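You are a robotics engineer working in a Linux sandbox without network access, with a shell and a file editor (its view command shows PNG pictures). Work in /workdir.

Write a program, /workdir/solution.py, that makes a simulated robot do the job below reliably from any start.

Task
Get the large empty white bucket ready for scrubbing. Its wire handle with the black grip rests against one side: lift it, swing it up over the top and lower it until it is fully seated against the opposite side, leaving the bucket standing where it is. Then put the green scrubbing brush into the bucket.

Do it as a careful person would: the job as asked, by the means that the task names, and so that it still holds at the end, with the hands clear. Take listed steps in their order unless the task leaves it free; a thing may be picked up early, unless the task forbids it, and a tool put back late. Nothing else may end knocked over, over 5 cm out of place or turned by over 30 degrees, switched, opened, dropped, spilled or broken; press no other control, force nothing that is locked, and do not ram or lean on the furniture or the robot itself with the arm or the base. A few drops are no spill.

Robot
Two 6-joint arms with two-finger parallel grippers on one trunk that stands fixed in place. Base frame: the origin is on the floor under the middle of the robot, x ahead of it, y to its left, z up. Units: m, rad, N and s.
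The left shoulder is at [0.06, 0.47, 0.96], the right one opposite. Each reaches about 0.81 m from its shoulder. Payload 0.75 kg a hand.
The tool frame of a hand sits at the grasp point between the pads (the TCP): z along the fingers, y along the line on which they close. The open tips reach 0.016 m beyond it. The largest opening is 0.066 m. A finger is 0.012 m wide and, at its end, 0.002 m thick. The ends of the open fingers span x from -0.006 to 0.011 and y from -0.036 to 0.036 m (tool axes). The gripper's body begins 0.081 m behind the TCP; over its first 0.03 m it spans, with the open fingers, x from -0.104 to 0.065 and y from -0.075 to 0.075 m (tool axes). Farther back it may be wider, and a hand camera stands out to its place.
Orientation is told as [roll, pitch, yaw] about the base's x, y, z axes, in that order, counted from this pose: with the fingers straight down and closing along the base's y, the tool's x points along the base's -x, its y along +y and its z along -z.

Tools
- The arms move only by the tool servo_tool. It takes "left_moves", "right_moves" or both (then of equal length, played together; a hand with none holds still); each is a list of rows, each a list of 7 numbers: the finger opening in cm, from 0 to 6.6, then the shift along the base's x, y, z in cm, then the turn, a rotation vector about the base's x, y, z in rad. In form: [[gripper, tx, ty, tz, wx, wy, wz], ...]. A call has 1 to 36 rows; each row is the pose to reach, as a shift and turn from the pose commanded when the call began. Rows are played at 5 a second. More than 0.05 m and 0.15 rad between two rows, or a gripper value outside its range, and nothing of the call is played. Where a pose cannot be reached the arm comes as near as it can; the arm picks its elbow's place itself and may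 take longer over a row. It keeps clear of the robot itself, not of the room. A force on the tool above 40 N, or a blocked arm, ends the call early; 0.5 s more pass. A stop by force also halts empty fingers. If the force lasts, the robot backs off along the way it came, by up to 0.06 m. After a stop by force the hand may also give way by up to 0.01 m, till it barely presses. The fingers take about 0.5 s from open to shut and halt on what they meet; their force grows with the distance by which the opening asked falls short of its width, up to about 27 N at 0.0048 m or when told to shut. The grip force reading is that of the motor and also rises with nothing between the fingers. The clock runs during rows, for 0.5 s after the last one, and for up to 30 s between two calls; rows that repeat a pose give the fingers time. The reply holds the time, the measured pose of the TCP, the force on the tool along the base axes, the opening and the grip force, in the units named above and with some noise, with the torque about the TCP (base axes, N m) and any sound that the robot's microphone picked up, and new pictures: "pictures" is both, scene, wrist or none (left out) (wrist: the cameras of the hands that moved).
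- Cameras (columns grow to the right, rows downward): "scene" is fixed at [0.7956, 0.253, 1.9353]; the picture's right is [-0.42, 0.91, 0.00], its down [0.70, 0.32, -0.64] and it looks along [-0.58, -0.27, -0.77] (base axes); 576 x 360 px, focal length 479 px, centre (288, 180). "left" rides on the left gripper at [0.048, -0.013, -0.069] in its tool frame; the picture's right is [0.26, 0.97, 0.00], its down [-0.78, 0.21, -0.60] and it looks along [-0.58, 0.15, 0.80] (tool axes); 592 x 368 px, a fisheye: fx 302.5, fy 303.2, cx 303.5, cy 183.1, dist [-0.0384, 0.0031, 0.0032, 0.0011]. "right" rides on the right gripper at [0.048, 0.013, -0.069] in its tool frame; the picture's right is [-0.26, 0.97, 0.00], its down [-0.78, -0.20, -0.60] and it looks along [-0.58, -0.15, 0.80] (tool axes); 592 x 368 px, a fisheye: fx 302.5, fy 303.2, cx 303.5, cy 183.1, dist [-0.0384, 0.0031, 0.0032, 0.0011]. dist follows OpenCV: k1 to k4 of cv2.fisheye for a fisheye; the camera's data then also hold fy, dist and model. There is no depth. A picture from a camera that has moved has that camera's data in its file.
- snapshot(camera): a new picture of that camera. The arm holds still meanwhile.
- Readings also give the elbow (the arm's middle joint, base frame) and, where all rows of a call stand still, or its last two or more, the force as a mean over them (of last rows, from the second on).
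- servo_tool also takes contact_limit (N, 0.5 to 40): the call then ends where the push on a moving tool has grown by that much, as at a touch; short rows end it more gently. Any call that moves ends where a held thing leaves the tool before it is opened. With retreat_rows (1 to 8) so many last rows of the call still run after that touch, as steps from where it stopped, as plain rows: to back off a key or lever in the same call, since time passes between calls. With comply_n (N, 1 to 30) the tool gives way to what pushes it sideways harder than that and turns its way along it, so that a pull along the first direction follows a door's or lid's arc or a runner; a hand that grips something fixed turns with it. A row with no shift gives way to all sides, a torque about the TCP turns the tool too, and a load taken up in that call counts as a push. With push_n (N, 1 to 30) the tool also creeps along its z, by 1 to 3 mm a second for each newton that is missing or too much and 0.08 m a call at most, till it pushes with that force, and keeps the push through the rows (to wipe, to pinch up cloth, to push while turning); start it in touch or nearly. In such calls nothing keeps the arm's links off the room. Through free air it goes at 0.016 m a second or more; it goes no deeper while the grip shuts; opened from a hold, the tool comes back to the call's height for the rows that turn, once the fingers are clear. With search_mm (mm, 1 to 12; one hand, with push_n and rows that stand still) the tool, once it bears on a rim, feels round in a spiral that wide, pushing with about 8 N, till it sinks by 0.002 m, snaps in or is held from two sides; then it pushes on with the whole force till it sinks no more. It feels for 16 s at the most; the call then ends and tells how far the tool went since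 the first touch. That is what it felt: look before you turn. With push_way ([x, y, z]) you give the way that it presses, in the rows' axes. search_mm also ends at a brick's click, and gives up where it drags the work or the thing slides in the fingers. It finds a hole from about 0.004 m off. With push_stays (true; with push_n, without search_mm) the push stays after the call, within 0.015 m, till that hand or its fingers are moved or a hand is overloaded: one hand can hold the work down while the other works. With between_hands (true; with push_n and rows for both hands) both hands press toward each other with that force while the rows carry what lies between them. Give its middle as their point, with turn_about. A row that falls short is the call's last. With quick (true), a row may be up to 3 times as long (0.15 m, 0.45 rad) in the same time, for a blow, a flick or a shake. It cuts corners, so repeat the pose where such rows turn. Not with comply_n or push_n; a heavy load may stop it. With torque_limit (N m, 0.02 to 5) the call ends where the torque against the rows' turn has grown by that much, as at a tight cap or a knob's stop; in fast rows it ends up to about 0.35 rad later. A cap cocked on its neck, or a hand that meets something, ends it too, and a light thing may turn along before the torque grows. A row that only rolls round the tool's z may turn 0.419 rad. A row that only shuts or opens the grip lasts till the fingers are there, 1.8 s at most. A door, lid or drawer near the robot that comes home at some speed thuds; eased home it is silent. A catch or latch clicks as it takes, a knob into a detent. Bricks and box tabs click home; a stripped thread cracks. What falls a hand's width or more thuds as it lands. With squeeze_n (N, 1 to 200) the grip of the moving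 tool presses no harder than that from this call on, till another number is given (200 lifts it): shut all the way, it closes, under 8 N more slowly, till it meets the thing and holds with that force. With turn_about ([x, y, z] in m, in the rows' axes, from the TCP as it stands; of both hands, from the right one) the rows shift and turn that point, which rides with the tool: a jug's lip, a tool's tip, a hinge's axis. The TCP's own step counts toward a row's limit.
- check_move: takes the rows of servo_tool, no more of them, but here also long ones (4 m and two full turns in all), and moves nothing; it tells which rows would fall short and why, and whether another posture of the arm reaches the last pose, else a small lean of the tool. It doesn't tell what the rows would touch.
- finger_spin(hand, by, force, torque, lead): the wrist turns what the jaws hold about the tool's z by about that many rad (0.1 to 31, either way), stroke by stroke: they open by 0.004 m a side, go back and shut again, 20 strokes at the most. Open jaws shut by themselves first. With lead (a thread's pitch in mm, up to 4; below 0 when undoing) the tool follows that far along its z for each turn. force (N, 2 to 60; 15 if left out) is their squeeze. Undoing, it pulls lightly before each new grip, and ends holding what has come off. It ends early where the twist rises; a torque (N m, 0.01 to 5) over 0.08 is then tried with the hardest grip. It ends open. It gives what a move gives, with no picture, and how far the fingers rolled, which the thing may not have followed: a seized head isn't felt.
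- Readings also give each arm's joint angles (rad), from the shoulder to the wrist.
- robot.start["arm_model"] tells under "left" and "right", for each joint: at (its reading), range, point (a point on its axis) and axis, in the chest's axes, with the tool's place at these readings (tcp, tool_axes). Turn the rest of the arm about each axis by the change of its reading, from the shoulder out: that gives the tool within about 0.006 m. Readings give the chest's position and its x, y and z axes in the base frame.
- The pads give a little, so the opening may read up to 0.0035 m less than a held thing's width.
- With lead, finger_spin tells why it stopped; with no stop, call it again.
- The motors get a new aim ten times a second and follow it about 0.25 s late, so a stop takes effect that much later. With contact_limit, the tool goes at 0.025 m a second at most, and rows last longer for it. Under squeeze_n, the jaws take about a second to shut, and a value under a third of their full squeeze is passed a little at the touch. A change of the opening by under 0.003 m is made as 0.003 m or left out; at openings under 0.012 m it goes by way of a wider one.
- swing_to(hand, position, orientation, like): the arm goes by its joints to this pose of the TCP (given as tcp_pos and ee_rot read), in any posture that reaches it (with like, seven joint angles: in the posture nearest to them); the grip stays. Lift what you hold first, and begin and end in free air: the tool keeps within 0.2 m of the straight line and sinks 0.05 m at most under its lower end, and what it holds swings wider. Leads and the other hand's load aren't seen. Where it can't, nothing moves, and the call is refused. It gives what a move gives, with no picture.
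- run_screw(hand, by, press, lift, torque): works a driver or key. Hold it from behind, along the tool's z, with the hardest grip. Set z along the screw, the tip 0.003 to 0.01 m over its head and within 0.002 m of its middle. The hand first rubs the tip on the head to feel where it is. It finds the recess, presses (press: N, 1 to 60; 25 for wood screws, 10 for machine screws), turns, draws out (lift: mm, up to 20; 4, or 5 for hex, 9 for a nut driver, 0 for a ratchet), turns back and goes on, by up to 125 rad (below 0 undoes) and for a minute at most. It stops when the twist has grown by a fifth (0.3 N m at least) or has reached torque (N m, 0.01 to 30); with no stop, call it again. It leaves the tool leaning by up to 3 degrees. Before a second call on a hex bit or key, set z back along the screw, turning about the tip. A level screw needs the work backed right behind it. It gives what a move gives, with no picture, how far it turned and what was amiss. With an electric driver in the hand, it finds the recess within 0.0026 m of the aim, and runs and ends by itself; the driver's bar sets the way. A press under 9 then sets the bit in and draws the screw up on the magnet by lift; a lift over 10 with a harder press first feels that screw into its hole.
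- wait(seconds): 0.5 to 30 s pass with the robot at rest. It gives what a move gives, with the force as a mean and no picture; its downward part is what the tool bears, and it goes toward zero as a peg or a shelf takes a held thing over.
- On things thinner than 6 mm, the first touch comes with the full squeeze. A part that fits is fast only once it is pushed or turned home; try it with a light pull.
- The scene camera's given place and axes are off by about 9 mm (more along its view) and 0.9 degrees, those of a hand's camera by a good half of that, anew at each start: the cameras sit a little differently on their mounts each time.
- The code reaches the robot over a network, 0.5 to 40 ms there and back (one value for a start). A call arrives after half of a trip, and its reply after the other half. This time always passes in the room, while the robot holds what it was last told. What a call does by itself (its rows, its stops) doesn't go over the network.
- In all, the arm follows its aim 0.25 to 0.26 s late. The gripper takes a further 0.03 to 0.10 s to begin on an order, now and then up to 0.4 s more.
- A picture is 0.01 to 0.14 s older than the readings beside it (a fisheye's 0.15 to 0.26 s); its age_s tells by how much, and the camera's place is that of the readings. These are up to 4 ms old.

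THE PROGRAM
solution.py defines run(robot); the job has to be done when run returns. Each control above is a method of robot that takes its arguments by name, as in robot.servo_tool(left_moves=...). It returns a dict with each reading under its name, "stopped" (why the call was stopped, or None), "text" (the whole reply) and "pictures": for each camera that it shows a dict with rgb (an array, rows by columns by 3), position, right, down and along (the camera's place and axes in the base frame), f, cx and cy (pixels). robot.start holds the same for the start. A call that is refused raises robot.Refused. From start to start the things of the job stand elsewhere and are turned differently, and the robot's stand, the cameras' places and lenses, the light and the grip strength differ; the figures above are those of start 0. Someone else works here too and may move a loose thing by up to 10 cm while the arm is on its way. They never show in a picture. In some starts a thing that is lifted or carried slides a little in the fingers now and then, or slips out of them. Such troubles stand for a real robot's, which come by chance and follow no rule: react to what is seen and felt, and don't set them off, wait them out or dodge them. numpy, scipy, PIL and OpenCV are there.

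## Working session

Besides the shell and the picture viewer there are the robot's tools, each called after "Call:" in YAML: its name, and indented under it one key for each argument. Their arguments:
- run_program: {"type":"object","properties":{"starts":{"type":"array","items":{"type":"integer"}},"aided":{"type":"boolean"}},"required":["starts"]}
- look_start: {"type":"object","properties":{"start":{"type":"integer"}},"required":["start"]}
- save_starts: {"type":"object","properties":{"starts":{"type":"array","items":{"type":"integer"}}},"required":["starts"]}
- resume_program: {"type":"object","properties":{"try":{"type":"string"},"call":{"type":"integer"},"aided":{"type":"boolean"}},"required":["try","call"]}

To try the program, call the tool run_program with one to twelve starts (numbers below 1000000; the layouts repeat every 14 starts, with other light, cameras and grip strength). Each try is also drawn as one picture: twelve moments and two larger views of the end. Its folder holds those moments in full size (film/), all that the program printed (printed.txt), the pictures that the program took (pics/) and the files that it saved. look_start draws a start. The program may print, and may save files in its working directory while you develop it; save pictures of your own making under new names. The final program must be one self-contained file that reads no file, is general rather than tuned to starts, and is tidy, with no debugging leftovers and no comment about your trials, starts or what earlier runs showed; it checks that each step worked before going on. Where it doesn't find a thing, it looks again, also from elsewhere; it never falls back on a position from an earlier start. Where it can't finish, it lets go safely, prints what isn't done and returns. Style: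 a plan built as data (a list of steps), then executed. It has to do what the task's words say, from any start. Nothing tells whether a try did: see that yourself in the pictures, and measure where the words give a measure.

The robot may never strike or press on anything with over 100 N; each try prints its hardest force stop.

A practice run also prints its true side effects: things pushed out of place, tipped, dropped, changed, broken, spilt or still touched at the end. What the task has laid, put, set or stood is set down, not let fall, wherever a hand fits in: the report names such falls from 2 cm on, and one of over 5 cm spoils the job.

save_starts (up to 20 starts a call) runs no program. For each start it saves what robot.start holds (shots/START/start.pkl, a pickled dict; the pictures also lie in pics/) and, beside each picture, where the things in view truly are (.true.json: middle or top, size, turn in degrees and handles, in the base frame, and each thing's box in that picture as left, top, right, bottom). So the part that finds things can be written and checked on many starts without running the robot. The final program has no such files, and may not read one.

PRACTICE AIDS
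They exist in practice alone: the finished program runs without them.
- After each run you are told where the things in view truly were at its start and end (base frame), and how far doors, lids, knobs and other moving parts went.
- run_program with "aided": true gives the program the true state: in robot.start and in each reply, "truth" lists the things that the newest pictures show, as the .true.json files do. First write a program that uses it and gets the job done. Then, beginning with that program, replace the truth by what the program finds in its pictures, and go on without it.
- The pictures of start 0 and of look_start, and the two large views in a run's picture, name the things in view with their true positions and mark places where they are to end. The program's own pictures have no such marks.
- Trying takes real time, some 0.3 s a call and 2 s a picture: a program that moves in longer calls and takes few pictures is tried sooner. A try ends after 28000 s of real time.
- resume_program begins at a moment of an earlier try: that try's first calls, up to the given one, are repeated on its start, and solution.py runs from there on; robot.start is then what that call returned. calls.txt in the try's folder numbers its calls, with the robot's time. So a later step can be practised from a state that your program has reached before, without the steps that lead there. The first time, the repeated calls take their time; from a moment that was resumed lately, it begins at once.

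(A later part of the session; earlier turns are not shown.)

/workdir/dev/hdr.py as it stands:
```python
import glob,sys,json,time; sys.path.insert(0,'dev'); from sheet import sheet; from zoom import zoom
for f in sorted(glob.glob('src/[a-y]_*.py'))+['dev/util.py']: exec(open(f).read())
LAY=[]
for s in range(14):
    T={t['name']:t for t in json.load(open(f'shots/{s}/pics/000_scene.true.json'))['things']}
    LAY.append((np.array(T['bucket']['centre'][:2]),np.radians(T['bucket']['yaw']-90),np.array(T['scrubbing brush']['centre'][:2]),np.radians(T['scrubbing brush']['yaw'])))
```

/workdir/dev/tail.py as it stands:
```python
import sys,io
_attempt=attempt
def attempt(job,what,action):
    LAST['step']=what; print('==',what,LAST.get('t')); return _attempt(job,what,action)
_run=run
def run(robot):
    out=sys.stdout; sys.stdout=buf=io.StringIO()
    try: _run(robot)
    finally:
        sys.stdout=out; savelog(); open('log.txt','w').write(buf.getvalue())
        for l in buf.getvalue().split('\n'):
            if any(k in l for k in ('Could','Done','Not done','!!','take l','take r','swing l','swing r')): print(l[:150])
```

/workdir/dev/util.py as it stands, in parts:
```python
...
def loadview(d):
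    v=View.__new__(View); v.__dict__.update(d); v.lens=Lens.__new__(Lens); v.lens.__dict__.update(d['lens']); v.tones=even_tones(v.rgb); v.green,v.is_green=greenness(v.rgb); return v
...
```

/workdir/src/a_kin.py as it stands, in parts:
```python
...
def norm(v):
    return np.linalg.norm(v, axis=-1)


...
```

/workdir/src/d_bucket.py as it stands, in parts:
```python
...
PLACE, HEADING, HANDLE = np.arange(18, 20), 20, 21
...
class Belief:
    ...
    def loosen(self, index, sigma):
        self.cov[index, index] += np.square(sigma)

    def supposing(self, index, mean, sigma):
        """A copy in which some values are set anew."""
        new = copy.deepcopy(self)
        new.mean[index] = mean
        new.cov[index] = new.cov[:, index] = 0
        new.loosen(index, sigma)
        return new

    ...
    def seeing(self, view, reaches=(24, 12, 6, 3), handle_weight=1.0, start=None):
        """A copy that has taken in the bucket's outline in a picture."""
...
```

View /workdir/dev/c.png

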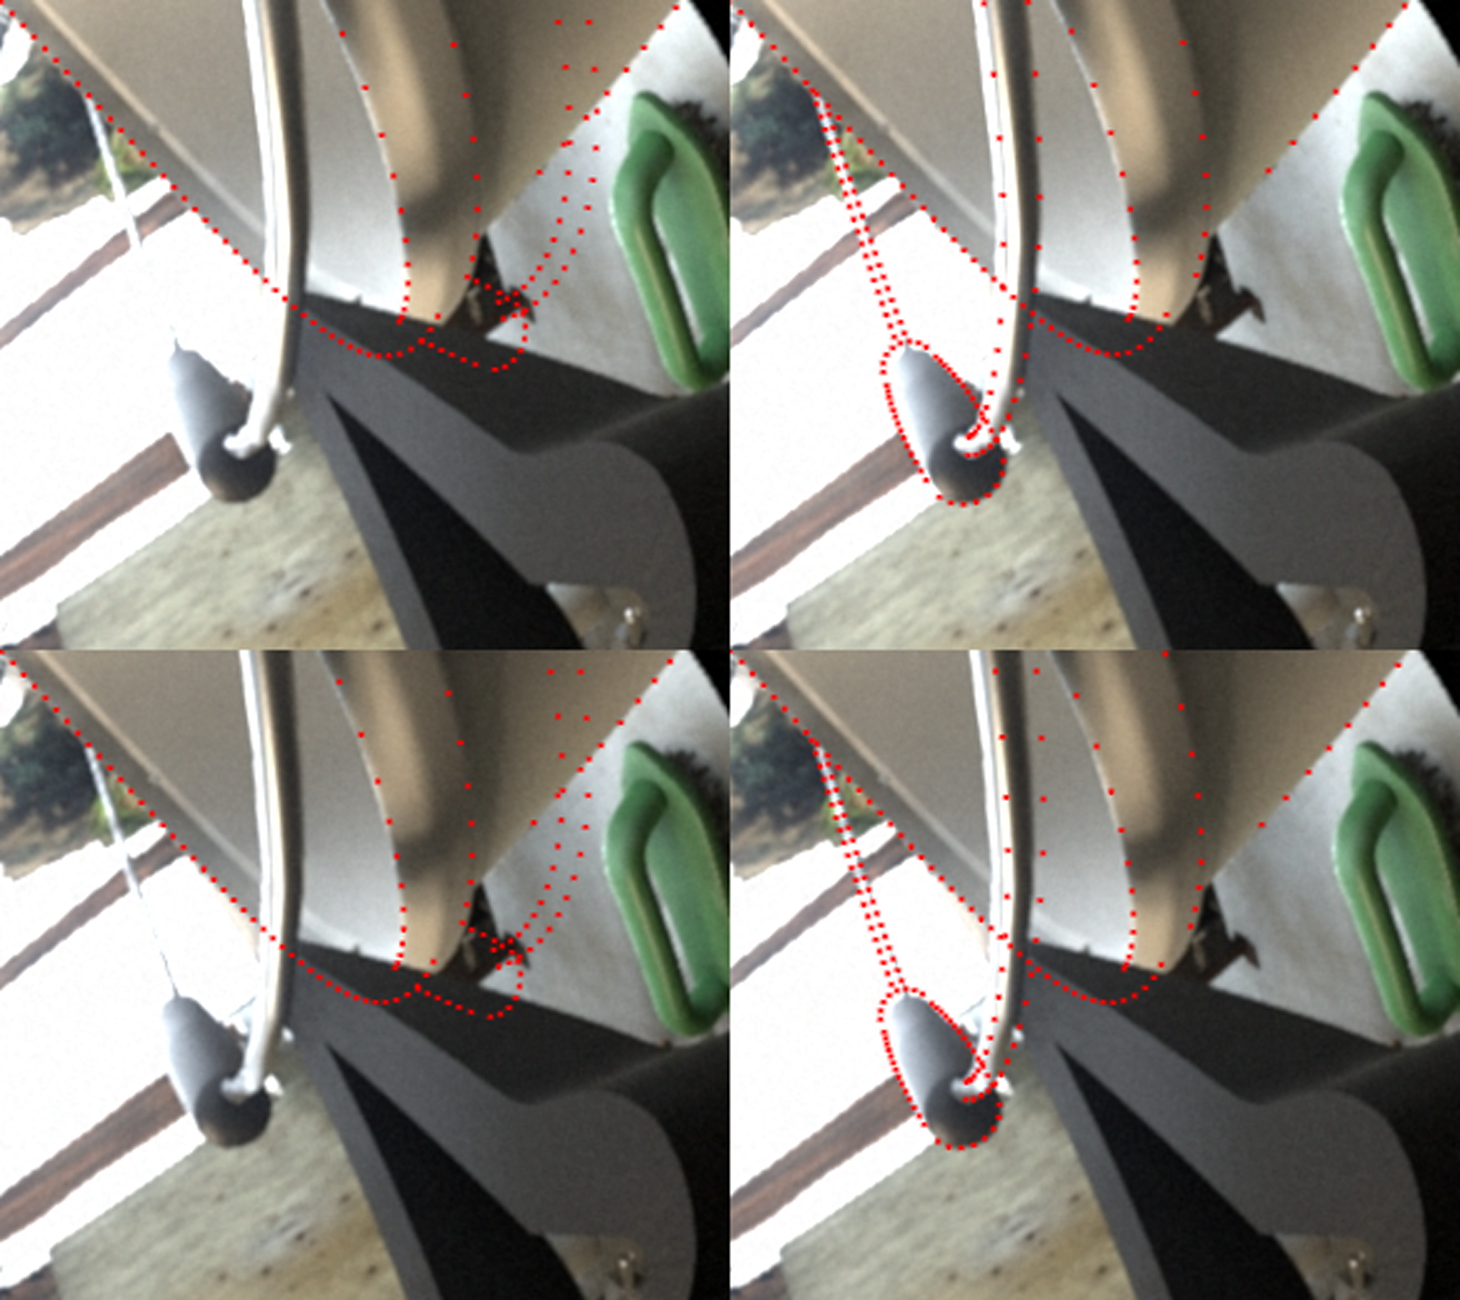

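```bash
cd /workdir && cat > dev/t.py <<'E'
exec(open('dev/hdr.py').read())
import pickle,re
rng=np.random.default_rng(1); rows=[]
for run in ['029_start107','029_start14','029_start27','027_start108','027_start102','027_start109','026_start7']:
    L=pickle.load(open(f'runs/{run}/log.pkl','rb'))
    for l in open(f'runs/{run}/log.txt'):
        m=re.match(r'\s*(\d+) look\s+q (\S+).* psi (\S+) \[',l.split('|')[0])
        if not m: continue
        i=int(m[1]); v=loadview(L[i][0]); B=Belief(); B.__dict__.update(L[i][1]); psi=float(m[3])
        d=rng.uniform(.03,.1); a=rng.uniform(0,6.28); B.mean[PLACE]+=d*np.array([np.cos(a),np.sin(a)])
        B.loosen(np.r_[PLACE, HEADING], [0.001, 0.001, 0.005]); G=B.supposing(HANDLE,psi,.01 if abs(np.sin(psi))<.07 else .08)
        st=G.seeing(v,(30,14,6,3)); G.loosen(np.r_[PLACE, HEADING], [0.006, 0.006, 0.04]); sh=G.seeing(v,(50,24,10,5,3))
        rows.append((d,float(m[2]),st.quality,sh.quality,norm(st.mean[:12]-B.mean[:12]),L[i][3]))
        if max(st.quality,sh.quality)>.36: print(run,i,'%.3f right %.2f steady %.2f shoved %.2f dq %.3f'%rows[-1][:5],rows[-1][5])
R=np.array([r[:5] for r in rows]); print(len(R),np.percentile(R[:,2],[50,75,90,97]),np.percentile(R[:,3],[50,75,90,97]))
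E
python3 dev/t.py
```

```text
029_start107 3 0.066 right 0.59 steady 0.59 shoved 0.59 dq 0.089 reach for the handle
029_start107 4 0.040 right 0.62 steady 0.47 shoved 0.52 dq 0.035 reach for the handle
029_start107 5 0.052 right 0.57 steady 0.51 shoved 0.46 dq 0.015 lift the handle
029_start107 10 0.068 right 0.61 steady 0.37 shoved 0.39 dq 0.030 reach for the handle
029_start107 11 0.083 right 0.57 steady 0.56 shoved 0.58 dq 0.009 lift the handle
029_start107 15 0.053 right 0.61 steady 0.45 shoved 0.58 dq 0.075 reach for the handle
029_start107 16 0.051 right 0.62 steady 0.36 shoved 0.38 dq 0.041 reach for the handle
029_start107 17 0.039 right 0.55 steady 0.40 shoved 0.34 dq 0.009 lift the handle
029_start107 21 0.044 right 0.60 steady 0.48 shoved 0.61 dq 0.062 reach for the handle
029_start107 22 0.083 right 0.64 steady 0.37 shoved 0.34 dq 0.030 reach for the handle
029_start14 2 0.041 right 0.62 steady 0.49 shoved 0.61 dq 0.107 reach for the handle
029_start14 6 0.033 right 0.59 steady 0.49 shoved 0.58 dq 0.047 swing the handle over the top
029_start14 11 0.066 right 0.51 steady 0.34 shoved 0.39 dq 0.006 lower the handle till it is seated
029_start27 4 0.043 right 0.61 steady 0.61 shoved 0.64 dq 0.100 reach for the handle
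029_start27 6 0.090 right 0.63 steady 0.42 shoved 0.41 dq 0.019 lift the handle
029_start27 8 0.049 right 0.65 steady 0.32 shoved 0.42 dq 0.041 swing the handle over the top
029_start27 13 0.041 right 0.62 steady 0.32 shoved 0.62 dq 0.034 lower the handle till it is seated
027_start108 3 0.071 right 0.66 steady 0.55 shoved 0.58 dq 0.074 reach under the handle
027_start108 4 0.077 right 0.64 steady 0.34 shoved 0.42 dq 0.011 reach under the handle
027_start108 5 0.088 right 0.75 steady 0.40 shoved 0.41 dq 0.036 lift the handle
027_start108 8 0.076 right 0.62 steady 0.33 shoved 0.59 dq 0.110 reach under the handle
027_start108 12 0.056 right 0.59 steady 0.38 shoved 0.39 dq 0.023 swing the handle over the top
027_start108 16 0.037 right 0.61 steady 0.21 shoved 0.60 dq 0.020 lower the handle till it is seated
027_start108 20 0.087 right 0.60 steady 0.20 shoved 0.48 dq 0.039 see the handle seated
027_start108 32 0.068 right 0.84 steady 0.28 shoved 0.37 dq 0.093 bring the brush over the bucket
027_start102 2 0.048 right 0.67 steady 0.32 shoved 0.67 dq 0.052 reach under the handle
027_start102 3 0.048 right 0.62 steady 0.48 shoved 0.64 dq 0.075 reach under the handle
027_start102 4 0.079 right 0.70 steady 0.27 shoved 0.37 dq 0.016 reach under the handle
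027_start102 6 0.077 right 0.66 steady 0.35 shoved 0.37 dq 0.027 swing the handle over the top
027_start102 10 0.038 right 0.61 steady 0.22 shoved 0.61 dq 0.018 lower the handle till it is seated
027_start102 12 0.052 right 0.60 steady 0.20 shoved 0.56 dq 0.006 lower the handle till it is seated
027_start102 34 0.072 right 0.81 steady 0.26 shoved 0.46 dq 0.050 bring the brush over the bucket
027_start109 2 0.035 right 0.64 steady 0.65 shoved 0.64 dq 0.089 reach under the handle
027_start109 3 0.045 right 0.64 steady 0.46 shoved 0.65 dq 0.053 reach under the handle
027_start109 4 0.065 right 0.65 steady 0.37 shoved 0.39 dq 0.015 reach under the handle
027_start109 5 0.051 right 0.70 steady 0.43 shoved 0.51 dq 0.028 lift the handle
027_start109 8 0.051 right 0.61 steady 0.35 shoved 0.50 dq 0.023 swing the handle over the top
027_start109 9 0.039 right 0.63 steady 0.30 shoved 0.50 dq 0.016 swing the handle over the top
027_start109 10 0.043 right 0.64 steady 0.31 shoved 0.46 dq 0.008 lower the handle till it is seated
027_start109 11 0.046 right 0.62 steady 0.36 shoved 0.52 dq 0.011 lower the handle till it is seated
027_start109 13 0.074 right 0.67 steady 0.26 shoved 0.37 dq 0.097 see the handle seated
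027_start109 14 0.067 right 0.53 steady 0.36 shoved 0.53 dq 0.095 see the handle seated
027_start109 28 0.058 right 0.84 steady 0.19 shoved 0.68 dq 0.073 bring the brush over the bucket
027_start109 29 0.044 right 0.81 steady 0.34 shoved 0.37 dq 0.014 set the brush down in the bucket
026_start7 3 0.083 right 0.69 steady 0.22 shoved 0.65 dq 0.077 reach under the handle
026_start7 4 0.075 right 0.60 steady 0.38 shoved 0.38 dq 0.033 reach under the handle
026_start7 5 0.057 right 0.69 steady 0.51 shoved 0.53 dq 0.022 reach under the handle
026_start7 6 0.031 right 0.56 steady 0.39 shoved 0.45 dq 0.014 lift the handle
026_start7 9 0.045 right 0.64 steady 0.38 shoved 0.40 dq 0.023 swing the handle over the top
026_start7 10 0.031 right 0.62 steady 0.30 shoved 0.41 dq 0.030 swing the handle over the top
026_start7 14 0.055 right 0.62 steady 0.29 shoved 0.59 dq 0.049 see the handle seated
026_start7 15 0.032 right 0.59 steady 0.60 shoved 0.60 dq 0.064 see the handle seated
026_start7 30 0.056 right 0.69 steady 0.43 shoved 0.53 dq 0.095 bring the brush over the bucket
100 [0.294 0.374 0.484 0.591] [0.369 0.518 0.606 0.648]
```

```bash
cd /workdir; ls; wc -l src/*.py; cat dev/mk.sh; cat src/j_job.py
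```

```text
__pycache__
dev
pics
runs
shots
solution.py
src
start0
  125 src/a_kin.py
  211 src/b_motion.py
  185 src/c_vision.py
  243 src/d_bucket.py
   76 src/e_swing.py
  132 src/f_brush.py
  176 src/g_carry.py
  408 src/j_job.py
   60 src/z_run.py
 1616 total
#!/bin/bash
cd /workdir; cat src/[a-y]_*.py dev/util.py dev/wrap.py src/z_run.py dev/tail.py "$@" > solution.py; python3 -m py_compile solution.py


# ----------------------------------------------------------------------------
# The job
# ----------------------------------------------------------------------------
class Job:
    def __init__(self, robot):
        self.robot = robot
        self.arms = {hand: Arm(robot, hand) for hand in OTHER}
        self.mounts = {hand: find_mount(hand, robot.start['pictures'][hand], arm.opening)
                       for hand, arm in self.arms.items()}
        self.belief, self.oriented = Belief(), False
        self.swing, self.deeper = None, 0.0
        self.brush, self.in_bucket = None, False
        self.holder, self.held, self.takers = None, None, None
        self.way_out = {}

    # What is so ----------------------------------------------------------------

    def handle_is_down(self):
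        return self.belief.mean[HANDLE] > SEATED - 0.08

    def brush_is_in(self):
        return self.in_bucket

    def brush_is_taken(self):
        return self.in_bucket or self.holder is not None

    # Seeing --------------------------------------------------------------------

    def settle(self, seconds=0.5):
        reading = self.robot.wait(seconds=seconds)
        for arm in self.arms.values():
            arm.reading = reading

    def picture(self, name):
        self.settle()
        picture = self.robot.snapshot(camera=name)['pictures'][name]
        if name == 'scene':
            return View(picture)
        arm = self.arms[name]
        if arm.opening > OPEN - 0.002 and self.mounts[name][1] < 0.9:
            self.mounts[name] = max(self.mounts[name], find_mount(name, picture, arm.opening), key=lambda m: m[1])
        view = View(picture, arm, self.mounts[name][0])
        self.belief.note(view)
        return view

    def camera(self, view):
        return view.pose(self.belief.mean[ERRORS[view.name]])

    def believe(self, belief):
        self.belief = belief
        for hand, arm in self.arms.items():
            arm.error = belief.mean[ERRORS[hand]]

    def look_at_bucket(self, hand, angles=(), reaches=(30, 14, 6, 3)):
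        """Corrects the belief from a hand's picture, with the handle near one of these angles."""
        view = self.picture(hand)
        view.blind = np.maximum(view.blind, cv2.dilate(view.is_green.astype(np.float32), np.ones((9, 9))))
        self.belief.loosen(np.r_[PLACE, HEADING], [0.001, 0.001, 0.005])
        guesses = [self.belief.supposing(HANDLE, angle, 0.01 if angle in (RESTING, SEATED) else 0.08)
                   for angle in angles] or [copy.deepcopy(self.belief)]
        steady = best(guess.seeing(view, reaches) for guess in guesses)
        for guess in guesses:
            guess.loosen(np.r_[PLACE, HEADING], [0.006, 0.006, 0.04])
        shoved = best(guess.seeing(view, (50, 24, 10, 5, 3)) for guess in guesses)
        found = shoved if shoved.quality > steady.quality + 0.08 else steady
        if found.quality < 0.47:
            raise Trouble('the bucket is not where it was')
        self.believe(found)

    def look_at_brush(self, hand, shift, turning):
        """Corrects the brush's pose, known to about this shift and turn, from a hand's picture; gives the change."""
        view, reach = self.picture(hand), int(np.clip(3000 * shift, 14, 70))
        camera, (position, axes) = self.camera(view), self.brush
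        asides = [0 * X] + ([X, -X, Y, -Y] if shift > 0.01 else [])
        seen = best(fit_brush(view, camera, (position + shift * camera[1] @ aside, axes), [shift] * 3 + [turning] * 3,
                              (reach, reach // 2, 12, 6, 3)) for aside in asides)
        if seen.quality < 0.33:
            raise Trouble('the brush is not where it was')
        self.brush = seen.pose
        return norm(seen.pose[0] - position)

    def hold(self, hand, held):
        """Notes which hand has the brush, and the brush's pose in it."""
        self.holder, self.held = hand, held
        for arm in self.arms.values():
            arm.load = brush_spheres(held) if arm.hand == hand else np.zeros((0, 4))

    def check_hold(self):
        """Makes sure that the brush is in the hand, and sees how it sits there."""
        view = self.picture(self.holder)
        if not self.arms[self.holder].has_brush:
            raise Trouble('the brush slipped out of the hand')
        seen = locate_held_brush(view, self.held)
        if seen.quality > 0.33:
            self.hold(self.holder, seen.pose)

    # Moving --------------------------------------------------------------------

    def clearance(self, hand):
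        """A function that tells how far an arm, at given joint angles, keeps from everything."""
        others = [np.column_stack(self.arms[OTHER[hand]].spheres())]
        if self.brush and not self.holder:
            others.append(brush_spheres(self.brush))
        if np.sin(self.belief.mean[HANDLE]) > 0.2:
            wire = np.c_[turn(2, np.linspace(-1.5, 1.5, 21))[..., 0] * WIRE_RADIUS, np.ones(21)]
            others.append(np.c_[self.belief.to_world(posed(wire, self.belief.mean[HANDLE]))[0], np.full(21, 0.012)])
        others = np.vstack(others)

        def distance(q):
            centres, radii = self.arms[hand].spheres(q)
            return (np.minimum.reduce([room_distance(centres), bucket_distance(centres, self.belief.centre),
                                       sphere_distance(centres, others[:, :3], others[:, 3])]) - radii).min(-1)
        return distance

    def travel(self, hand, tcp, axes, flip=1):
        q, room = inverse(hand, tcp, axes, flip)
        if room < 0:
            raise Trouble(f'a pose is beyond the {hand} arm')
        self.arms[hand].travel(q, self.clearance(hand))

    def park(self, hand):
        arm = self.arms[hand]
        if abs(arm.q - arm.home).max() > 0.2:
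            arm.travel(arm.home, self.clearance(hand))

    def aim_camera(self, hand, target, azimuth, distance, height):
        """Brings a hand's camera to about this side of a target, and points it there; False if it can't."""
        spread = np.array(list(itertools.product([0, -0.25, 0.25, -0.5, 0.5], [0, -0.06, 0.06, 0.12], [0, -0.06])))
        eyes = (target + turn(2, azimuth + spread[:, 0])[..., 0] * (distance + spread[:, 1:2])
                + (height + spread[:, 2:]) * Z)
        position, axes = self.mounts[hand][0]
        cameras = frame(target - eyes, X + Y)[:, None] @ turn(2, np.arange(0, 2 * np.pi, 0.13)) @ turn(0, -0.15)
        tools = cameras @ axes.T
        q, room = inverse(hand, eyes[:, None] - tools @ position, tools, 1)
        cost = 0.3 * norm(q - self.arms[hand].q) + (abs(spread) @ [1.0, 4, 4])[:, None]
        usable = (room > 0.15) & (self.clearance(hand)(q) > 0.06)
        if usable.any():
            self.arms[hand].travel(q[usable][cost[usable].argmin()], self.clearance(hand))
        return usable.any()

    def overlook_bucket(self, hand, azimuth, distance=0.26):
        return self.aim_camera(hand, np.r_[self.belief.centre, TABLE + HINGE_HEIGHT], azimuth, distance, 0.3)

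    def wire_pose(self, angle, below=0.0, out=0.0):
        return self.belief.to_world(*self.swing.pose(angle, below, out, self.deeper)[:2])

    def sweep(self, start, end, step=0.007, out=0.0):
        angles = np.linspace(start, end, int(abs(end - start) / 0.03) + 2)[1:]
        self.arms[self.swing.hand].trace(*self.wire_pose(angles, out=out), step, self.swing.pose(angles)[2])

    def take_brush(self, grasp):
        """Comes up to the brush, looking at it on the way, and shuts the fingers on its bar."""
        arm = self.arms[grasp.hand]
        self.travel(grasp.hand, *grasp.tool(self.brush, STAND_OFF))
        if self.look_at_brush(grasp.hand, 0.025, 0.12) > 0.015:
            self.travel(grasp.hand, *grasp.tool(self.brush, STAND_OFF))
            self.look_at_brush(grasp.hand, 0.01, 0.1)
        arm.move(*grasp.tool(self.brush, 0.05))
        self.look_at_brush(grasp.hand, 0.006, 0.05)
        arm.grip(grasp.gap)
        arm.move(*grasp.tool(self.brush), within=0.002)
        self.look_at_brush(grasp.hand, 0.003, 0.03)
        arm.move(*grasp.tool(self.brush), within=0.002)
        arm.grip(0)
        if not arm.has_brush:
            raise Trouble('the fingers missed the brush')
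        self.hold(grasp.hand, inverted(grasp.pose))

    def let_go(self, grasp):
        """Opens the fingers and draws the hand back the way it would come for this grasp."""
        arm = self.arms[grasp.hand]
        arm.grip(grasp.gap)
        arm.trace(*grasp.tool(chained(arm.pose, inverted(grasp.pose)), np.linspace(0, STAND_OFF, 11)[1:]))
        arm.grip(OPEN)

    def descent(self):
        cost, poses = plan_descent(self.holder, self.held, self.belief.centre)
        if not np.isfinite(cost):
            raise Trouble('as it is held, the brush cannot be set down in the bucket')
        return poses

    def leave_bucket(self, arm):
        tcp, axes = self.way_out.pop(arm.hand)
        nearest = norm(tcp - arm.pose[0]).argmin()
        arm.trace(tcp[nearest::-1], axes[nearest::-1])

    def lay_brush_aside(self):
        """Sets the held brush down on a free part of the bench."""
        grasp, arm = Grasp(self.holder, inverted(self.held), AJAR), self.arms[self.holder]
        self.park(OTHER[self.holder])
        position, axes = plan_laying_aside(grasp, self.belief.centre)
        self.travel(grasp.hand, *grasp.tool((position + 0.04 * Z, axes)))
        arm.move(*grasp.tool((position - 0.005 * Z, axes)), step=0.004)
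        self.hold(None, None)
        self.brush = position, axes
        self.let_go(grasp)

    def back_off(self):
        """After a trouble: notes whether the brush is still held, and takes the hands out of tight places."""
        self.settle(1.0)
        if self.holder and not self.arms[self.holder].has_brush:
            self.hold(None, None)
            self.brush = None
        for hand, arm in self.arms.items():
            if hand != self.holder and arm.gap < NARROW / 2:
                arm.grip(AJAR)
            if hand in self.way_out:
                self.leave_bucket(arm)
            elif hand != self.holder and self.clearance(hand)(arm.q) < 0.03:
                tcp, axes = arm.pose
                arm.move(tcp - 0.06 * axes[:, 2], axes)
            if hand != self.holder and arm.gap < OPEN:
                arm.grip(OPEN)

    # Steps with the handle -----------------------------------------------------

    def get_ready(self):
        for arm in self.arms.values():
            if not arm.swing(arm.q):
                raise Trouble(f'the {arm.hand} arm does not answer')

    def find_bucket(self):
        """Finds the bucket's body in the scene's picture, then its turn and its handle from a hand."""
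        known = self.belief if self.oriented else self.belief.supposing(HEADING, np.pi, 0.5)
        seen = locate_bucket(known, self.picture('scene'))
        if seen.quality > 0.5:
            self.believe(seen)
        near = min(OTHER, key=lambda hand: norm(SHOULDER[hand][:2] - self.belief.centre) + (hand == self.holder))
        for hand, swerve in ((near, 0.3), (OTHER[near], 0.5), (near, 1.4), (OTHER[near], 1.4)):
            self.park(OTHER[hand])
            if not self.overlook_bucket(hand, np.pi - swerve * np.sign(SHOULDER[hand][1])):
                continue
            view = self.picture(hand)
            body = locate_bucket(self.belief, view)
            seen, lead = recover_handle(body, view) if self.oriented else orient_bucket(self.belief, view, body)
            if seen.quality > 0.5:
                self.believe(seen)
                if lead > (7 if self.oriented else 12):
                    self.oriented = True
                    return
        raise Trouble('the bucket and its handle were not found')

    def reach_for_wire(self):
        swing = choose_swing(self.belief, OTHER)
        hand, angle = swing.hand, self.belief.mean[HANDLE]
        self.park(OTHER[hand])
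        if self.overlook_bucket(hand, self.belief.mean[HEADING] + swing.side * swing.place):
            self.look_at_bucket(hand, reaches=(40, 20, 8, 3))
        self.swing = choose_swing(self.belief, [hand])
        self.travel(hand, *self.wire_pose(angle, *AFAR), self.swing.flip)
        self.look_at_bucket(hand)

    def lift_handle(self):
        """Goes through the lift just outside the wire, to see how the arm errs there, and then with the wire."""
        hand, arm, start = self.swing.hand, self.arms[self.swing.hand], self.belief.mean[HANDLE]
        raised, outside_wire = max(start + 0.03, self.swing.angle_at(CLEAR_OF_RIM, far=False)), BESIDE[1]
        arm.move(*self.wire_pose(start, *BESIDE))
        self.sweep(start, raised, out=outside_wire)
        self.look_at_bucket(hand)
        for self.deeper in (0.0, 0.001, 0.0025):
            arm.move(*self.wire_pose(raised, out=outside_wire))
            self.sweep(raised, start, out=outside_wire)
            arm.move(*self.wire_pose(start, *BESIDE))
            arm.move(*self.wire_pose(start, *UNDER), step=0.004, within=0.001)
            arm.move(*self.wire_pose(start), within=0.001)
            self.sweep(start, raised, step=0.004)
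            self.look_at_bucket(hand, (RESTING, raised))
            if self.belief.mean[HANDLE] > raised / 2:
                return
        raise Trouble('the handle did not come up')

    def swing_over(self):
        start = max(self.belief.mean[HANDLE], self.swing.angle_at(CLEAR_OF_RIM, far=False))
        last = self.swing.angle_at(CLEAR_OF_RIM, far=True)
        stops = [start] + [angle for angle in (1.0, 1.9, 2.35, last) if angle > start]
        for start, end in zip(stops, stops[1:]):
            self.sweep(start, end)
            self.look_at_bucket(self.swing.hand, (RESTING, end - 0.2, end, end + 0.2, SEATED))
            if self.belief.mean[HANDLE] < 0.2:
                raise Trouble('the handle slipped back')

    def lower_handle(self):
        """Lowers the fingertip past the rim, a little farther out each time that it lands on it, and on down."""
        hand, arm = self.swing.hand, self.arms[self.swing.hand]
        clear, over, past = (self.swing.angle_at(height, far=True) for height in (CLEAR_OF_RIM, OVER_RIM, 0.015))
        self.deeper = 0.001
        self.sweep(clear, over, step=0.004)
        for self.deeper in (-0.0003, -0.002, -0.0035, -0.005):
            self.look_at_bucket(hand, (over, SEATED))
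            arm.move(*self.wire_pose(over), within=0.001)
            self.sweep(over, past, step=0.003)
            self.look_at_bucket(hand, (past, SEATED))
            if arm.pose[0][2] < self.wire_pose(past)[0][2] + 0.005:
                break
            self.sweep(past, over, step=0.004)
        self.sweep(past, SEATED, step=0.004)
        for place in WAY_OUT:
            arm.move(*self.wire_pose(SEATED, *place))
        self.look_at_bucket(hand, (SEATED - 0.3, SEATED - 0.05))
        if not self.handle_is_down():
            raise Trouble('the handle is not seated')

    def check_handle(self):
        """Sees from each hand in turn that the handle stays down, which also tells how each arm's readings err."""
        for hand in sorted(OTHER, key=lambda hand: norm(self.arms[hand].pose[0][:2] - self.belief.centre)):
            toward = SHOULDER[hand][:2] - self.belief.centre
            self.park(OTHER[hand])
            if self.overlook_bucket(hand, np.arctan2(toward[1], toward[0])):
                self.look_at_bucket(hand, (RESTING, SEATED), reaches=(60, 30, 12, 6, 3))
                if not self.handle_is_down():
                    raise Trouble('the handle is not on the far side')

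    # Steps with the brush ------------------------------------------------------

    def find_brush(self):
        """Looks from a hand where the scene's picture shows green, then along the bench and in the bucket."""
        self.clear_hands()
        view = self.picture('scene')
        bench = [np.array([0.42, y, TABLE]) for y in (0.25, 0.5, 0.05, -0.3)]
        for place in green_places(view, self.camera(view)) + bench:
            hand = min(OTHER, key=lambda hand: norm(SHOULDER[hand] - place))
            toward = SHOULDER[hand] - place
            self.park(OTHER[hand])
            if self.aim_camera(hand, place, np.arctan2(toward[1], toward[0]), 0.09, 0.28):
                view = self.picture(hand)
                seen = locate_brush(view, self.camera(view))
                if seen and norm(seen.pose[0][:2] - self.belief.centre) > FOOT_RADIUS:
                    self.brush = seen.pose
                    return
        self.check_brush()

    def pick_up_brush(self):
        self.takers = placing_grasps(self.belief.centre)
        grasp = choose_pick(self.brush, self.belief.centre, self.takers)
        self.park(OTHER[grasp.hand])
        self.take_brush(grasp)
        tcp, axes = self.arms[grasp.hand].pose
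        self.arms[grasp.hand].move(tcp + 0.05 * Z, axes)
        self.check_hold()

    def pass_brush(self):
        """Gives the brush to the other hand if that one can set it down better."""
        giver, arm = Grasp(self.holder, inverted(self.held), AJAR), self.arms[self.holder]
        cost, _, taker, meeting = plan_passing([giver], self.takers, self.belief.centre)
        alone = plan_descent(self.holder, self.held, self.belief.centre)[0]
        if not np.isfinite(min(cost, alone)):
            self.lay_brush_aside()
            raise Trouble('the brush has to be taken in another way')
        self.park(OTHER[self.holder])
        if cost < alone:
            self.travel(giver.hand, *giver.tool(meeting))
            self.check_hold()
            giver = Grasp(self.holder, inverted(self.held), AJAR)
            arm.move(*giver.tool(meeting), within=0.004)
            self.travel(taker.hand, *taker.tool(meeting, STAND_OFF))
            self.brush = chained(arm.pose, self.held)
            self.look_at_brush(taker.hand, 0.025, 0.12)
            tcp, axes = arm.pose
            arm.move(tcp + meeting[0] - self.brush[0], axes)
            self.brush = self.brush[0] + arm.pose[0] - tcp, self.brush[1]
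            self.take_brush(taker)
            self.let_go(giver)
            self.park(giver.hand)
            self.check_hold()

    def bring_over_bucket(self):
        tcp, axes = self.descent()
        self.travel(self.holder, tcp[0], axes[0])
        self.check_hold()
        self.look_at_bucket(self.holder, reaches=(50, 24, 12, 6, 3))

    def set_down_brush(self):
        arm = self.arms[self.holder]
        tcp, axes = self.way_out[arm.hand] = self.descent()
        third = len(tcp) // 3
        arm.move(tcp[0], axes[0])
        arm.trace(tcp[:third], axes[:third])
        self.look_at_bucket(arm.hand)
        self.check_hold()
        tcp, axes = self.way_out[arm.hand] = self.descent()
        arm.move(tcp[third], axes[third])
        arm.trace(tcp[third:], axes[third:], step=0.007)
        arm.move(tcp[-1], axes[-1], within=0.003)
        self.check_hold()
        arm.grip(AJAR)
        self.hold(None, None)
        self.brush = None
        self.leave_bucket(arm)
        arm.grip(OPEN)

    def check_brush(self):
        """Looks into the bucket for the brush, with either hand."""
        for hand in sorted(OTHER, key=lambda hand: norm(self.arms[hand].pose[0][:2] - self.belief.centre)):
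            toward = SHOULDER[hand][:2] - self.belief.centre
            self.park(OTHER[hand])
            if self.overlook_bucket(hand, np.arctan2(toward[1], toward[0]), 0.08):
                view = self.picture(hand)
                self.in_bucket = any(norm(place[:2] - self.belief.centre) < RIM_RADIUS
                                     for place in green_places(view, self.camera(view)))
                if self.in_bucket:
                    return
        raise Trouble('the brush is not to be seen in the bucket')

    def clear_hands(self):
        for hand in sorted(OTHER, key=lambda hand: self.arms[hand].pose[0][2], reverse=True):
            self.park(hand)
```

```bash
cd /workdir; cat src/a_kin.py src/b_motion.py
```

```text
import copy
import itertools
from collections import Counter
from dataclasses import dataclass
from typing import Callable

import cv2
import numpy as np
from scipy.ndimage import minimum_filter, uniform_filter1d
from scipy.spatial.transform import Rotation

# ----------------------------------------------------------------------------
# Geometry helpers
# ----------------------------------------------------------------------------
X, Y, Z = np.eye(3)


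def unit(v):
    v = np.asarray(v, float)
    return v / (np.linalg.norm(v, axis=-1, keepdims=True) + 1e-12)


def norm(v):
    return np.linalg.norm(v, axis=-1)


def wrap(angle):
    return (angle + np.pi) % (2 * np.pi) - np.pi


def turn(axis, angle):
    """Rotation matrices about base axis 0, 1 or 2, for any array of angles."""
    angle = np.asarray(angle, float)
    i, j = (axis + 1) % 3, (axis + 2) % 3
    m = np.zeros(angle.shape + (3, 3))
    m[..., axis, axis] = 1
    m[..., i, i] = m[..., j, j] = np.cos(angle)
    m[..., j, i] = np.sin(angle)
    m[..., i, j] = -m[..., j, i]
    return m


def from_rotvec(w):
    return cv2.Rodrigues(np.array(w, float))[0]


def to_rotvec(m):
    return Rotation.from_matrix(m).as_rotvec()


def frame(z, y):
    """Axes with the given z, and y as near to the given one as can be."""
    z = unit(z)
    y = unit(y - z * np.sum(z * y, -1, keepdims=True))
    y, z = np.broadcast_arrays(y, z)
    return np.stack([np.cross(y, z), y, z], -1)


def apply(axes, v):
    return np.einsum('...ij,...j->...i', axes, v)


# ----------------------------------------------------------------------------
# The arms: kinematics and shape
# ----------------------------------------------------------------------------
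SHOULDER = {'left': np.array([0.06, 0.47, 0.96]), 'right': np.array([0.06, -0.47, 0.96])}
READING_SIGN = {'left': np.array([-1, 1, 1, -1, 1, -1]), 'right': np.ones(6)}
OTHER = {'left': 'right', 'right': 'left'}
UPPER_ARM, FOREARM, HAND, ELBOW_BEND = 0.30585, 0.3, 0.2, 0.19595
JOINT_LOW = np.array([-3.054, -1.815, 0.035, -3.054, -1.8326, -3.054])
JOINT_HIGH = np.array([3.054, 1.2217, 3.1067, 3.054, 2.199, 3.054])
FINGERS_DOWN = np.diag([-1.0, 1.0, -1.0])
FINGERTIP = np.array([0.0039, 0.0, 0.016])
OPEN = 0.066


def forward(hand, q):
    """TCP, tool axes, elbow and wrist for joint angles (..., 6)."""
    q = np.moveaxis(np.asarray(q, float), -1, 0)
    base = turn(2, q[0])
    elbow = SHOULDER[hand] + (base @ turn(1, q[1] + ELBOW_BEND))[..., 2] * UPPER_ARM
    axes = base @ turn(1, q[1] + q[2])
    wrist = elbow + axes[..., 2] * FOREARM
    axes = axes @ turn(2, q[3]) @ turn(1, q[4]) @ turn(2, q[5])
    return wrist + axes[..., 2] * HAND, axes, elbow, wrist


def inverse(hand, tcp, axes, flip):
    """Joint angles for tool poses (flip: sign of the wrist's bend), and how far they are from any limit."""
    w = tcp - axes[..., 2] * HAND - SHOULDER[hand]
    d = np.clip(norm(w), 0.05, UPPER_ARM + FOREARM - 1e-5)
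    q0 = np.arctan2(w[..., 1], w[..., 0])
    q1 = (np.arctan2(norm(w[..., :2]), w[..., 2]) - ELBOW_BEND
          - np.arccos((UPPER_ARM ** 2 + d ** 2 - FOREARM ** 2) / (2 * UPPER_ARM * d)))
    bend = np.pi - np.arccos((UPPER_ARM ** 2 + FOREARM ** 2 - d ** 2) / (2 * UPPER_ARM * FOREARM))
    m = np.swapaxes(turn(2, q0) @ turn(1, q1 + bend + ELBOW_BEND), -1, -2) @ axes
    q = np.stack([q0, q1, bend + ELBOW_BEND,
                  np.arctan2(flip * m[..., 1, 2], flip * m[..., 0, 2]),
                  flip * np.arccos(np.clip(m[..., 2, 2], -1, 1)),
                  np.arctan2(flip * m[..., 2, 1], -flip * m[..., 2, 0])], -1)
    room = np.minimum(q - JOINT_LOW, JOINT_HIGH - q).min(-1)
    return q, np.minimum.reduce([room, bend - 0.2, abs(q[..., 4]) - 0.15, 3 * (norm(w[..., :2]) - 0.07)])


def hand_spheres(hand, gap):
    """Spheres (x, y, z, radius) in tool axes that cover the hand."""
    side = np.sign(SHOULDER[hand][1])
    body = [[0.002, y, -0.088, 0.024] for y in (-0.058, -0.03, 0, 0.03, 0.058)]
    body += [[0.054, -0.013 * side, -0.077, 0.016], [0.04, -0.013 * side, -0.1, 0.018],
             [-0.078, 0, -0.112, 0.03], [-0.04, 0, -0.112, 0.02],
             [0, 0, -0.12, 0.032], [0, 0, -0.16, 0.03], [0, 0, -0.2, 0.034]]
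    for s in (-1, 1):
        body += [[0, s * (gap / 2 + 0.016), -0.05, 0.024], [0.002, s * (gap / 2 + 0.009), -0.015, 0.013],
                 [0.004, s * (gap / 2 + 0.003), 0.009, 0.007]]
    return np.array(body)


def arm_spheres(hand, q, tool):
    """Centres (..., n, 3) and radii (n) of the spheres that cover the arm and the given tool spheres."""
    tcp, axes, elbow, wrist = forward(hand, q)
    along = np.linspace(0, 1, 9)[:-1, None]
    fore = elbow[..., None, :] + (wrist - elbow)[..., None, :] * along
    upper = SHOULDER[hand] + (elbow - SHOULDER[hand])[..., None, :] * along[5::2]
    held = tcp[..., None, :] + tool[:, :3] @ np.swapaxes(axes, -1, -2)
    return np.concatenate([upper, fore, held], -2), np.r_[0.05, 0.05, 0.045, 0.04, [0.031] * 6, tool[:, 3]]


# ----------------------------------------------------------------------------
# Obstacles and paths
# ----------------------------------------------------------------------------
TABLE = 0.86
BUCKET_HEIGHT, RIM_RADIUS, FOOT_RADIUS, WALL_SLOPE = 0.265, 0.140, 0.1043, 0.1174


def outside(*gaps):
    """Distance to a solid from the distances to each of its faces."""
    gaps = np.stack(np.broadcast_arrays(*gaps), -1)
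    return norm(np.maximum(gaps, 0)) + np.minimum(gaps.max(-1), 0)


def room_distance(p):
    """Distance to the bench, the things along its back, and the robot's pole and pedestals."""
    x, y, z = np.moveaxis(p, -1, 0)
    return np.minimum.reduce([
        z - TABLE,
        outside(0.62 - x, 0.02 - y, z - 1.0),
        outside(0.52 - x, 0.5 - y, z - 1.08),
        np.hypot(x + 0.1, y) - 0.05,
        outside(np.hypot(x - 0.06, abs(y) - 0.47) - 0.07, z - 0.97)])


def bucket_distance(p, centre, hollow=False):
    """Distance to the bucket: to its wall alone, or to a solid that also holds its lowered handle."""
    r, z = norm(p[..., :2] - centre), p[..., 2] - TABLE
    wall = FOOT_RADIUS + np.clip(z, 0, BUCKET_HEIGHT) * (RIM_RADIUS - FOOT_RADIUS) / BUCKET_HEIGHT
    if hollow:
        return outside(abs(r - wall + 0.003) - 0.003, z - BUCKET_HEIGHT)
    return outside(r - wall - 0.015, z - BUCKET_HEIGHT)


def sphere_distance(p, centres, radii):
    return (norm(p[..., None, :] - centres) - radii).min(-1)


def joint_line(a, b, step):
    n = max(1, int(np.ceil(abs(b - a).max() / step)))
    return a + (b - a) * np.linspace(0, 1, n + 1)[:, None]


def plan_path(start, goal, clearance, margin=0.03):
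    """Corner points of a joint path that keeps the margin, as far as its two ends allow; None if there is none."""
    rng = np.random.default_rng(0)
    ends = np.array([start, goal])
    at_ends = clearance(ends)

    def free(a, b):
        line = joint_line(a, b, 0.04)
        needed = np.minimum((at_ends - 0.004 + 0.06 * norm(line[:, None] - ends)).min(1), margin)
        flips = line[1:][line[1:, 4] * line[:-1, 4] <= 0]
        bent = forward('left', line)[3] - SHOULDER['left']
        return ((clearance(line) >= needed).all() and (norm(bent[:, :2]) > 0.05).all()
                and (len(flips) == 0 or clearance(flips).min() > 2 * margin))

    if free(start, goal):
        return [start, goal]
    best, shortest = None, np.inf
    for spread in np.repeat([0.25, 0.4, 0.6, 0.9], 150):
        corners = [start, goal] if rng.random() < 0.6 else [start + (goal - start) * rng.random()]
        corners = [q + rng.normal(size=6) * spread * [0.7, 0.7, 0.7, 1, 1, 1] - [0, spread * 0.5, 0, 0, 0, 0]
                   for q in corners]
        path = [start] + [np.clip(q, JOINT_LOW + [0.1, 0.1, 0.5, 0.1, 0.1, 0.1], JOINT_HIGH - 0.1)
                          for q in corners] + [goal]
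        length = sum(norm(b - a) for a, b in zip(path, path[1:]))
        if length < shortest and min(abs(q[4]) for q in path[1:-1]) > 0.3 and all(map(free, path, path[1:])):
            best, shortest = path, length
        if best is not None and rng.random() < 0.01:
            break
    return best


# ----------------------------------------------------------------------------
# Driving an arm
# ----------------------------------------------------------------------------
class Trouble(Exception):
    """A step did not go as it should."""


class Arm:
    """Drives one arm by its joints, making up for the errors of their readings and for the way they trail."""

    def __init__(self, robot, hand):
        self.robot, self.hand = robot, hand
        self.reading = robot.start
        self.error = np.zeros(6)
        self.learnt_lag = np.zeros((2, 6))
        self.home = self.aim = self.read_q
        self.gap = OPEN
        self.load = np.zeros((0, 4))

    @property
    def read_q(self):
        return np.array(self.reading[self.hand + '_joint angles'])[[0, 1, 3, 4, 5, 6]] * READING_SIGN[self.hand]

    @property
    def q(self):
        return self.read_q + self.error

    @property
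    def pose(self):
        return forward(self.hand, self.q)[:2]

    @property
    def opening(self):
        return self.reading[self.hand + '_finger_gap']

    @property
    def has_brush(self):
        return self.gap == 0 and 0.011 < self.opening < 0.034

    def spheres(self, q=None):
        tool = np.vstack([hand_spheres(self.hand, self.opening), self.load])
        return arm_spheres(self.hand, self.q if q is None else q, tool)

    def lag(self, q):
        """How far each joint rests from its command after turning up (row 0) or down (row 1)."""
        tcp, _, elbow, wrist = forward(self.hand, q)
        lever = ((tcp + elbow + wrist) / 3 - SHOULDER[self.hand]) @ [np.cos(q[0]), np.sin(q[0]), 0]
        return self.learnt_lag + np.array([[-0.002, -0.0075 + 0.035 * lever, -0.001, -0.003, -0.002, -0.002],
                                           [0.004, 0.0105 + 0.09 * lever, 0.012, 0.002, 0.007, 0.004]])

    def _play(self, aims, gaps, **options):
        """Plays joint aims as rows of servo_tool; False if the arm was stopped."""
        while len(aims):
            tcp, axes = forward(self.hand, np.vstack([self.aim, aims[:36]]))[:2]
            turns = to_rotvec(axes[1:] @ axes[0].T)
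            n = int(np.argmax(np.r_[norm(turns) > 2.5, True]))
            rows = np.c_[np.clip(gaps[:n] * 100, 0, 6.6), (tcp[1:n + 1] - tcp[0]) * 100, turns[:n]]
            self.reading = self.robot.servo_tool(**{self.hand + '_moves': rows.tolist()}, **options)
            self.aim, self.gap, aims, gaps = aims[n - 1], gaps[n - 1], aims[n:], gaps[n:]
            if self.reading['stopped'] or 'out of reach' in self.reading['text']:
                self.aim = self.read_q
                return False
        return True

    def follow(self, path, step=0.01, gaps=None, **options):
        """Follows postures (and finger openings) by about a step (m) each row; False if it was stopped."""
        gaps = np.full(len(path), self.gap) if gaps is None else gaps
        corners = np.vstack([np.r_[self.read_q, self.gap], np.c_[path - self.error, gaps]])
        fine = np.vstack([corners[:1]] + [joint_line(a, b, 0.003)[1:] for a, b in zip(corners, corners[1:])])
        tcp, axes = forward(self.hand, fine[:, :6])[:2]
        turns = norm(to_rotvec(axes[1:] @ np.swapaxes(axes[:-1], 1, 2)))
        way = np.cumsum(np.maximum(norm(np.diff(tcp, axis=0)) / step, turns / min(6 * step, 0.1)))
        rows = fine[np.r_[1 + np.searchsorted(way, np.linspace(0, way[-1], int(way[-1]) + 2)[1:-1]), -1]]
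        aims, at, aim, moved = [], self.read_q, np.r_[self.aim, self.gap], np.zeros(6)
        for row in rows:
            q, lag = row[:6], self.lag(row[:6])
            due = abs(q - at) > 0.0015
            moved = np.where(due, np.where((q - at) * moved > 0, moved, 0) + q - at, moved)
            new = np.r_[np.where(due, q - np.where(q > at, lag[0], lag[1]), aim[:6]), row[6]]
            tcp, axes = forward(self.hand, [aim[:6], new[:6]])[:2]
            parts = int(max(norm(tcp[1] - tcp[0]) / 0.04, norm(to_rotvec(axes[1] @ axes[0].T)) / 0.13)) + 1
            aims.extend(np.linspace(aim, new, parts + 1)[1:])
            at, aim = np.where(due, q, at), new
        aims = np.array(aims)
        if not self._play(np.clip(aims[:, :6], JOINT_LOW + 0.005, JOINT_HIGH - 0.005), aims[:, 6], **options):
            return False
        left_over = np.clip(self.read_q - rows[-1, :6], -0.008, 0.008)
        self.learnt_lag += 0.3 * left_over * np.array([moved > 0.003, moved < -0.003])
        return True

    def swing(self, q):
        """One short hop with swing_to, which also fixes the commanded pose; False if it was stopped."""
        q = q - self.error
        tcp, axes = forward(self.hand, q)[:2]
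        self.reading = self.robot.swing_to(
            hand=self.hand, position=tcp.tolist(),
            orientation=Rotation.from_matrix(axes @ FINGERS_DOWN).as_euler('xyz').tolist(),
            like=np.insert(q * READING_SIGN[self.hand], 2, 0).tolist())
        self.aim = self.read_q if self.reading['stopped'] else q
        return not self.reading['stopped']

    def travel(self, goal, clearance, step=0.03):
        """Goes to a posture through free air; where the wrist is nearly straight, it swings."""
        corners = plan_path(self.q, goal, clearance)
        if corners is None:
            raise Trouble(f'the {self.hand} arm finds no free way')
        path = np.vstack([joint_line(a, b, 0.02)[1:] for a, b in zip(corners, corners[1:])])
        straight = abs(path[:, 4] - self.error[4]) < 0.1
        for part in np.split(np.arange(len(path)), np.flatnonzero(np.diff(straight)) + 1):
            if straight[part[0]]:
                done = self.swing(path[min(part[-1] + 1, len(path) - 1)])
            else:
                done = self.follow(path[part], step)
            if not done or abs(self.q - path[part[-1]]).max() > 0.2:
                raise Trouble(f'the {self.hand} arm was stopped on its way')

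    def trace(self, tcp, axes, step=0.01, gaps=None, **options):
        """Follows tool poses that lie close together, with the wrist bent as it is now."""
        path, room = inverse(self.hand, tcp, axes, np.sign(self.q[4]))
        if room.min() < -0.05 or abs(np.diff(np.vstack([self.q, path]), axis=0)).max() > 0.6:
            raise Trouble(f'a pose is beyond the {self.hand} arm')
        if not self.follow(path, step, gaps, **options):
            raise Trouble(f'the {self.hand} arm was stopped')

    def move(self, tcp, axes, step=0.01, within=None):
        """Goes straight to a tool pose; with a tolerance, it corrects what is left a few times."""
        for _ in range(3):
            here, now = self.pose
            part = np.linspace(0, 1, 11)[1:, None]
            between = Rotation.from_rotvec(part * to_rotvec(axes @ now.T)).as_matrix() @ now
            self.trace(here + (tcp - here) * part, between, step)
            if within is None or norm(self.pose[0] - tcp) < within:
                break

    def grip(self, gap, **options):
        self._play(np.array([self.aim] * 3), np.full(3, gap), **options)
```

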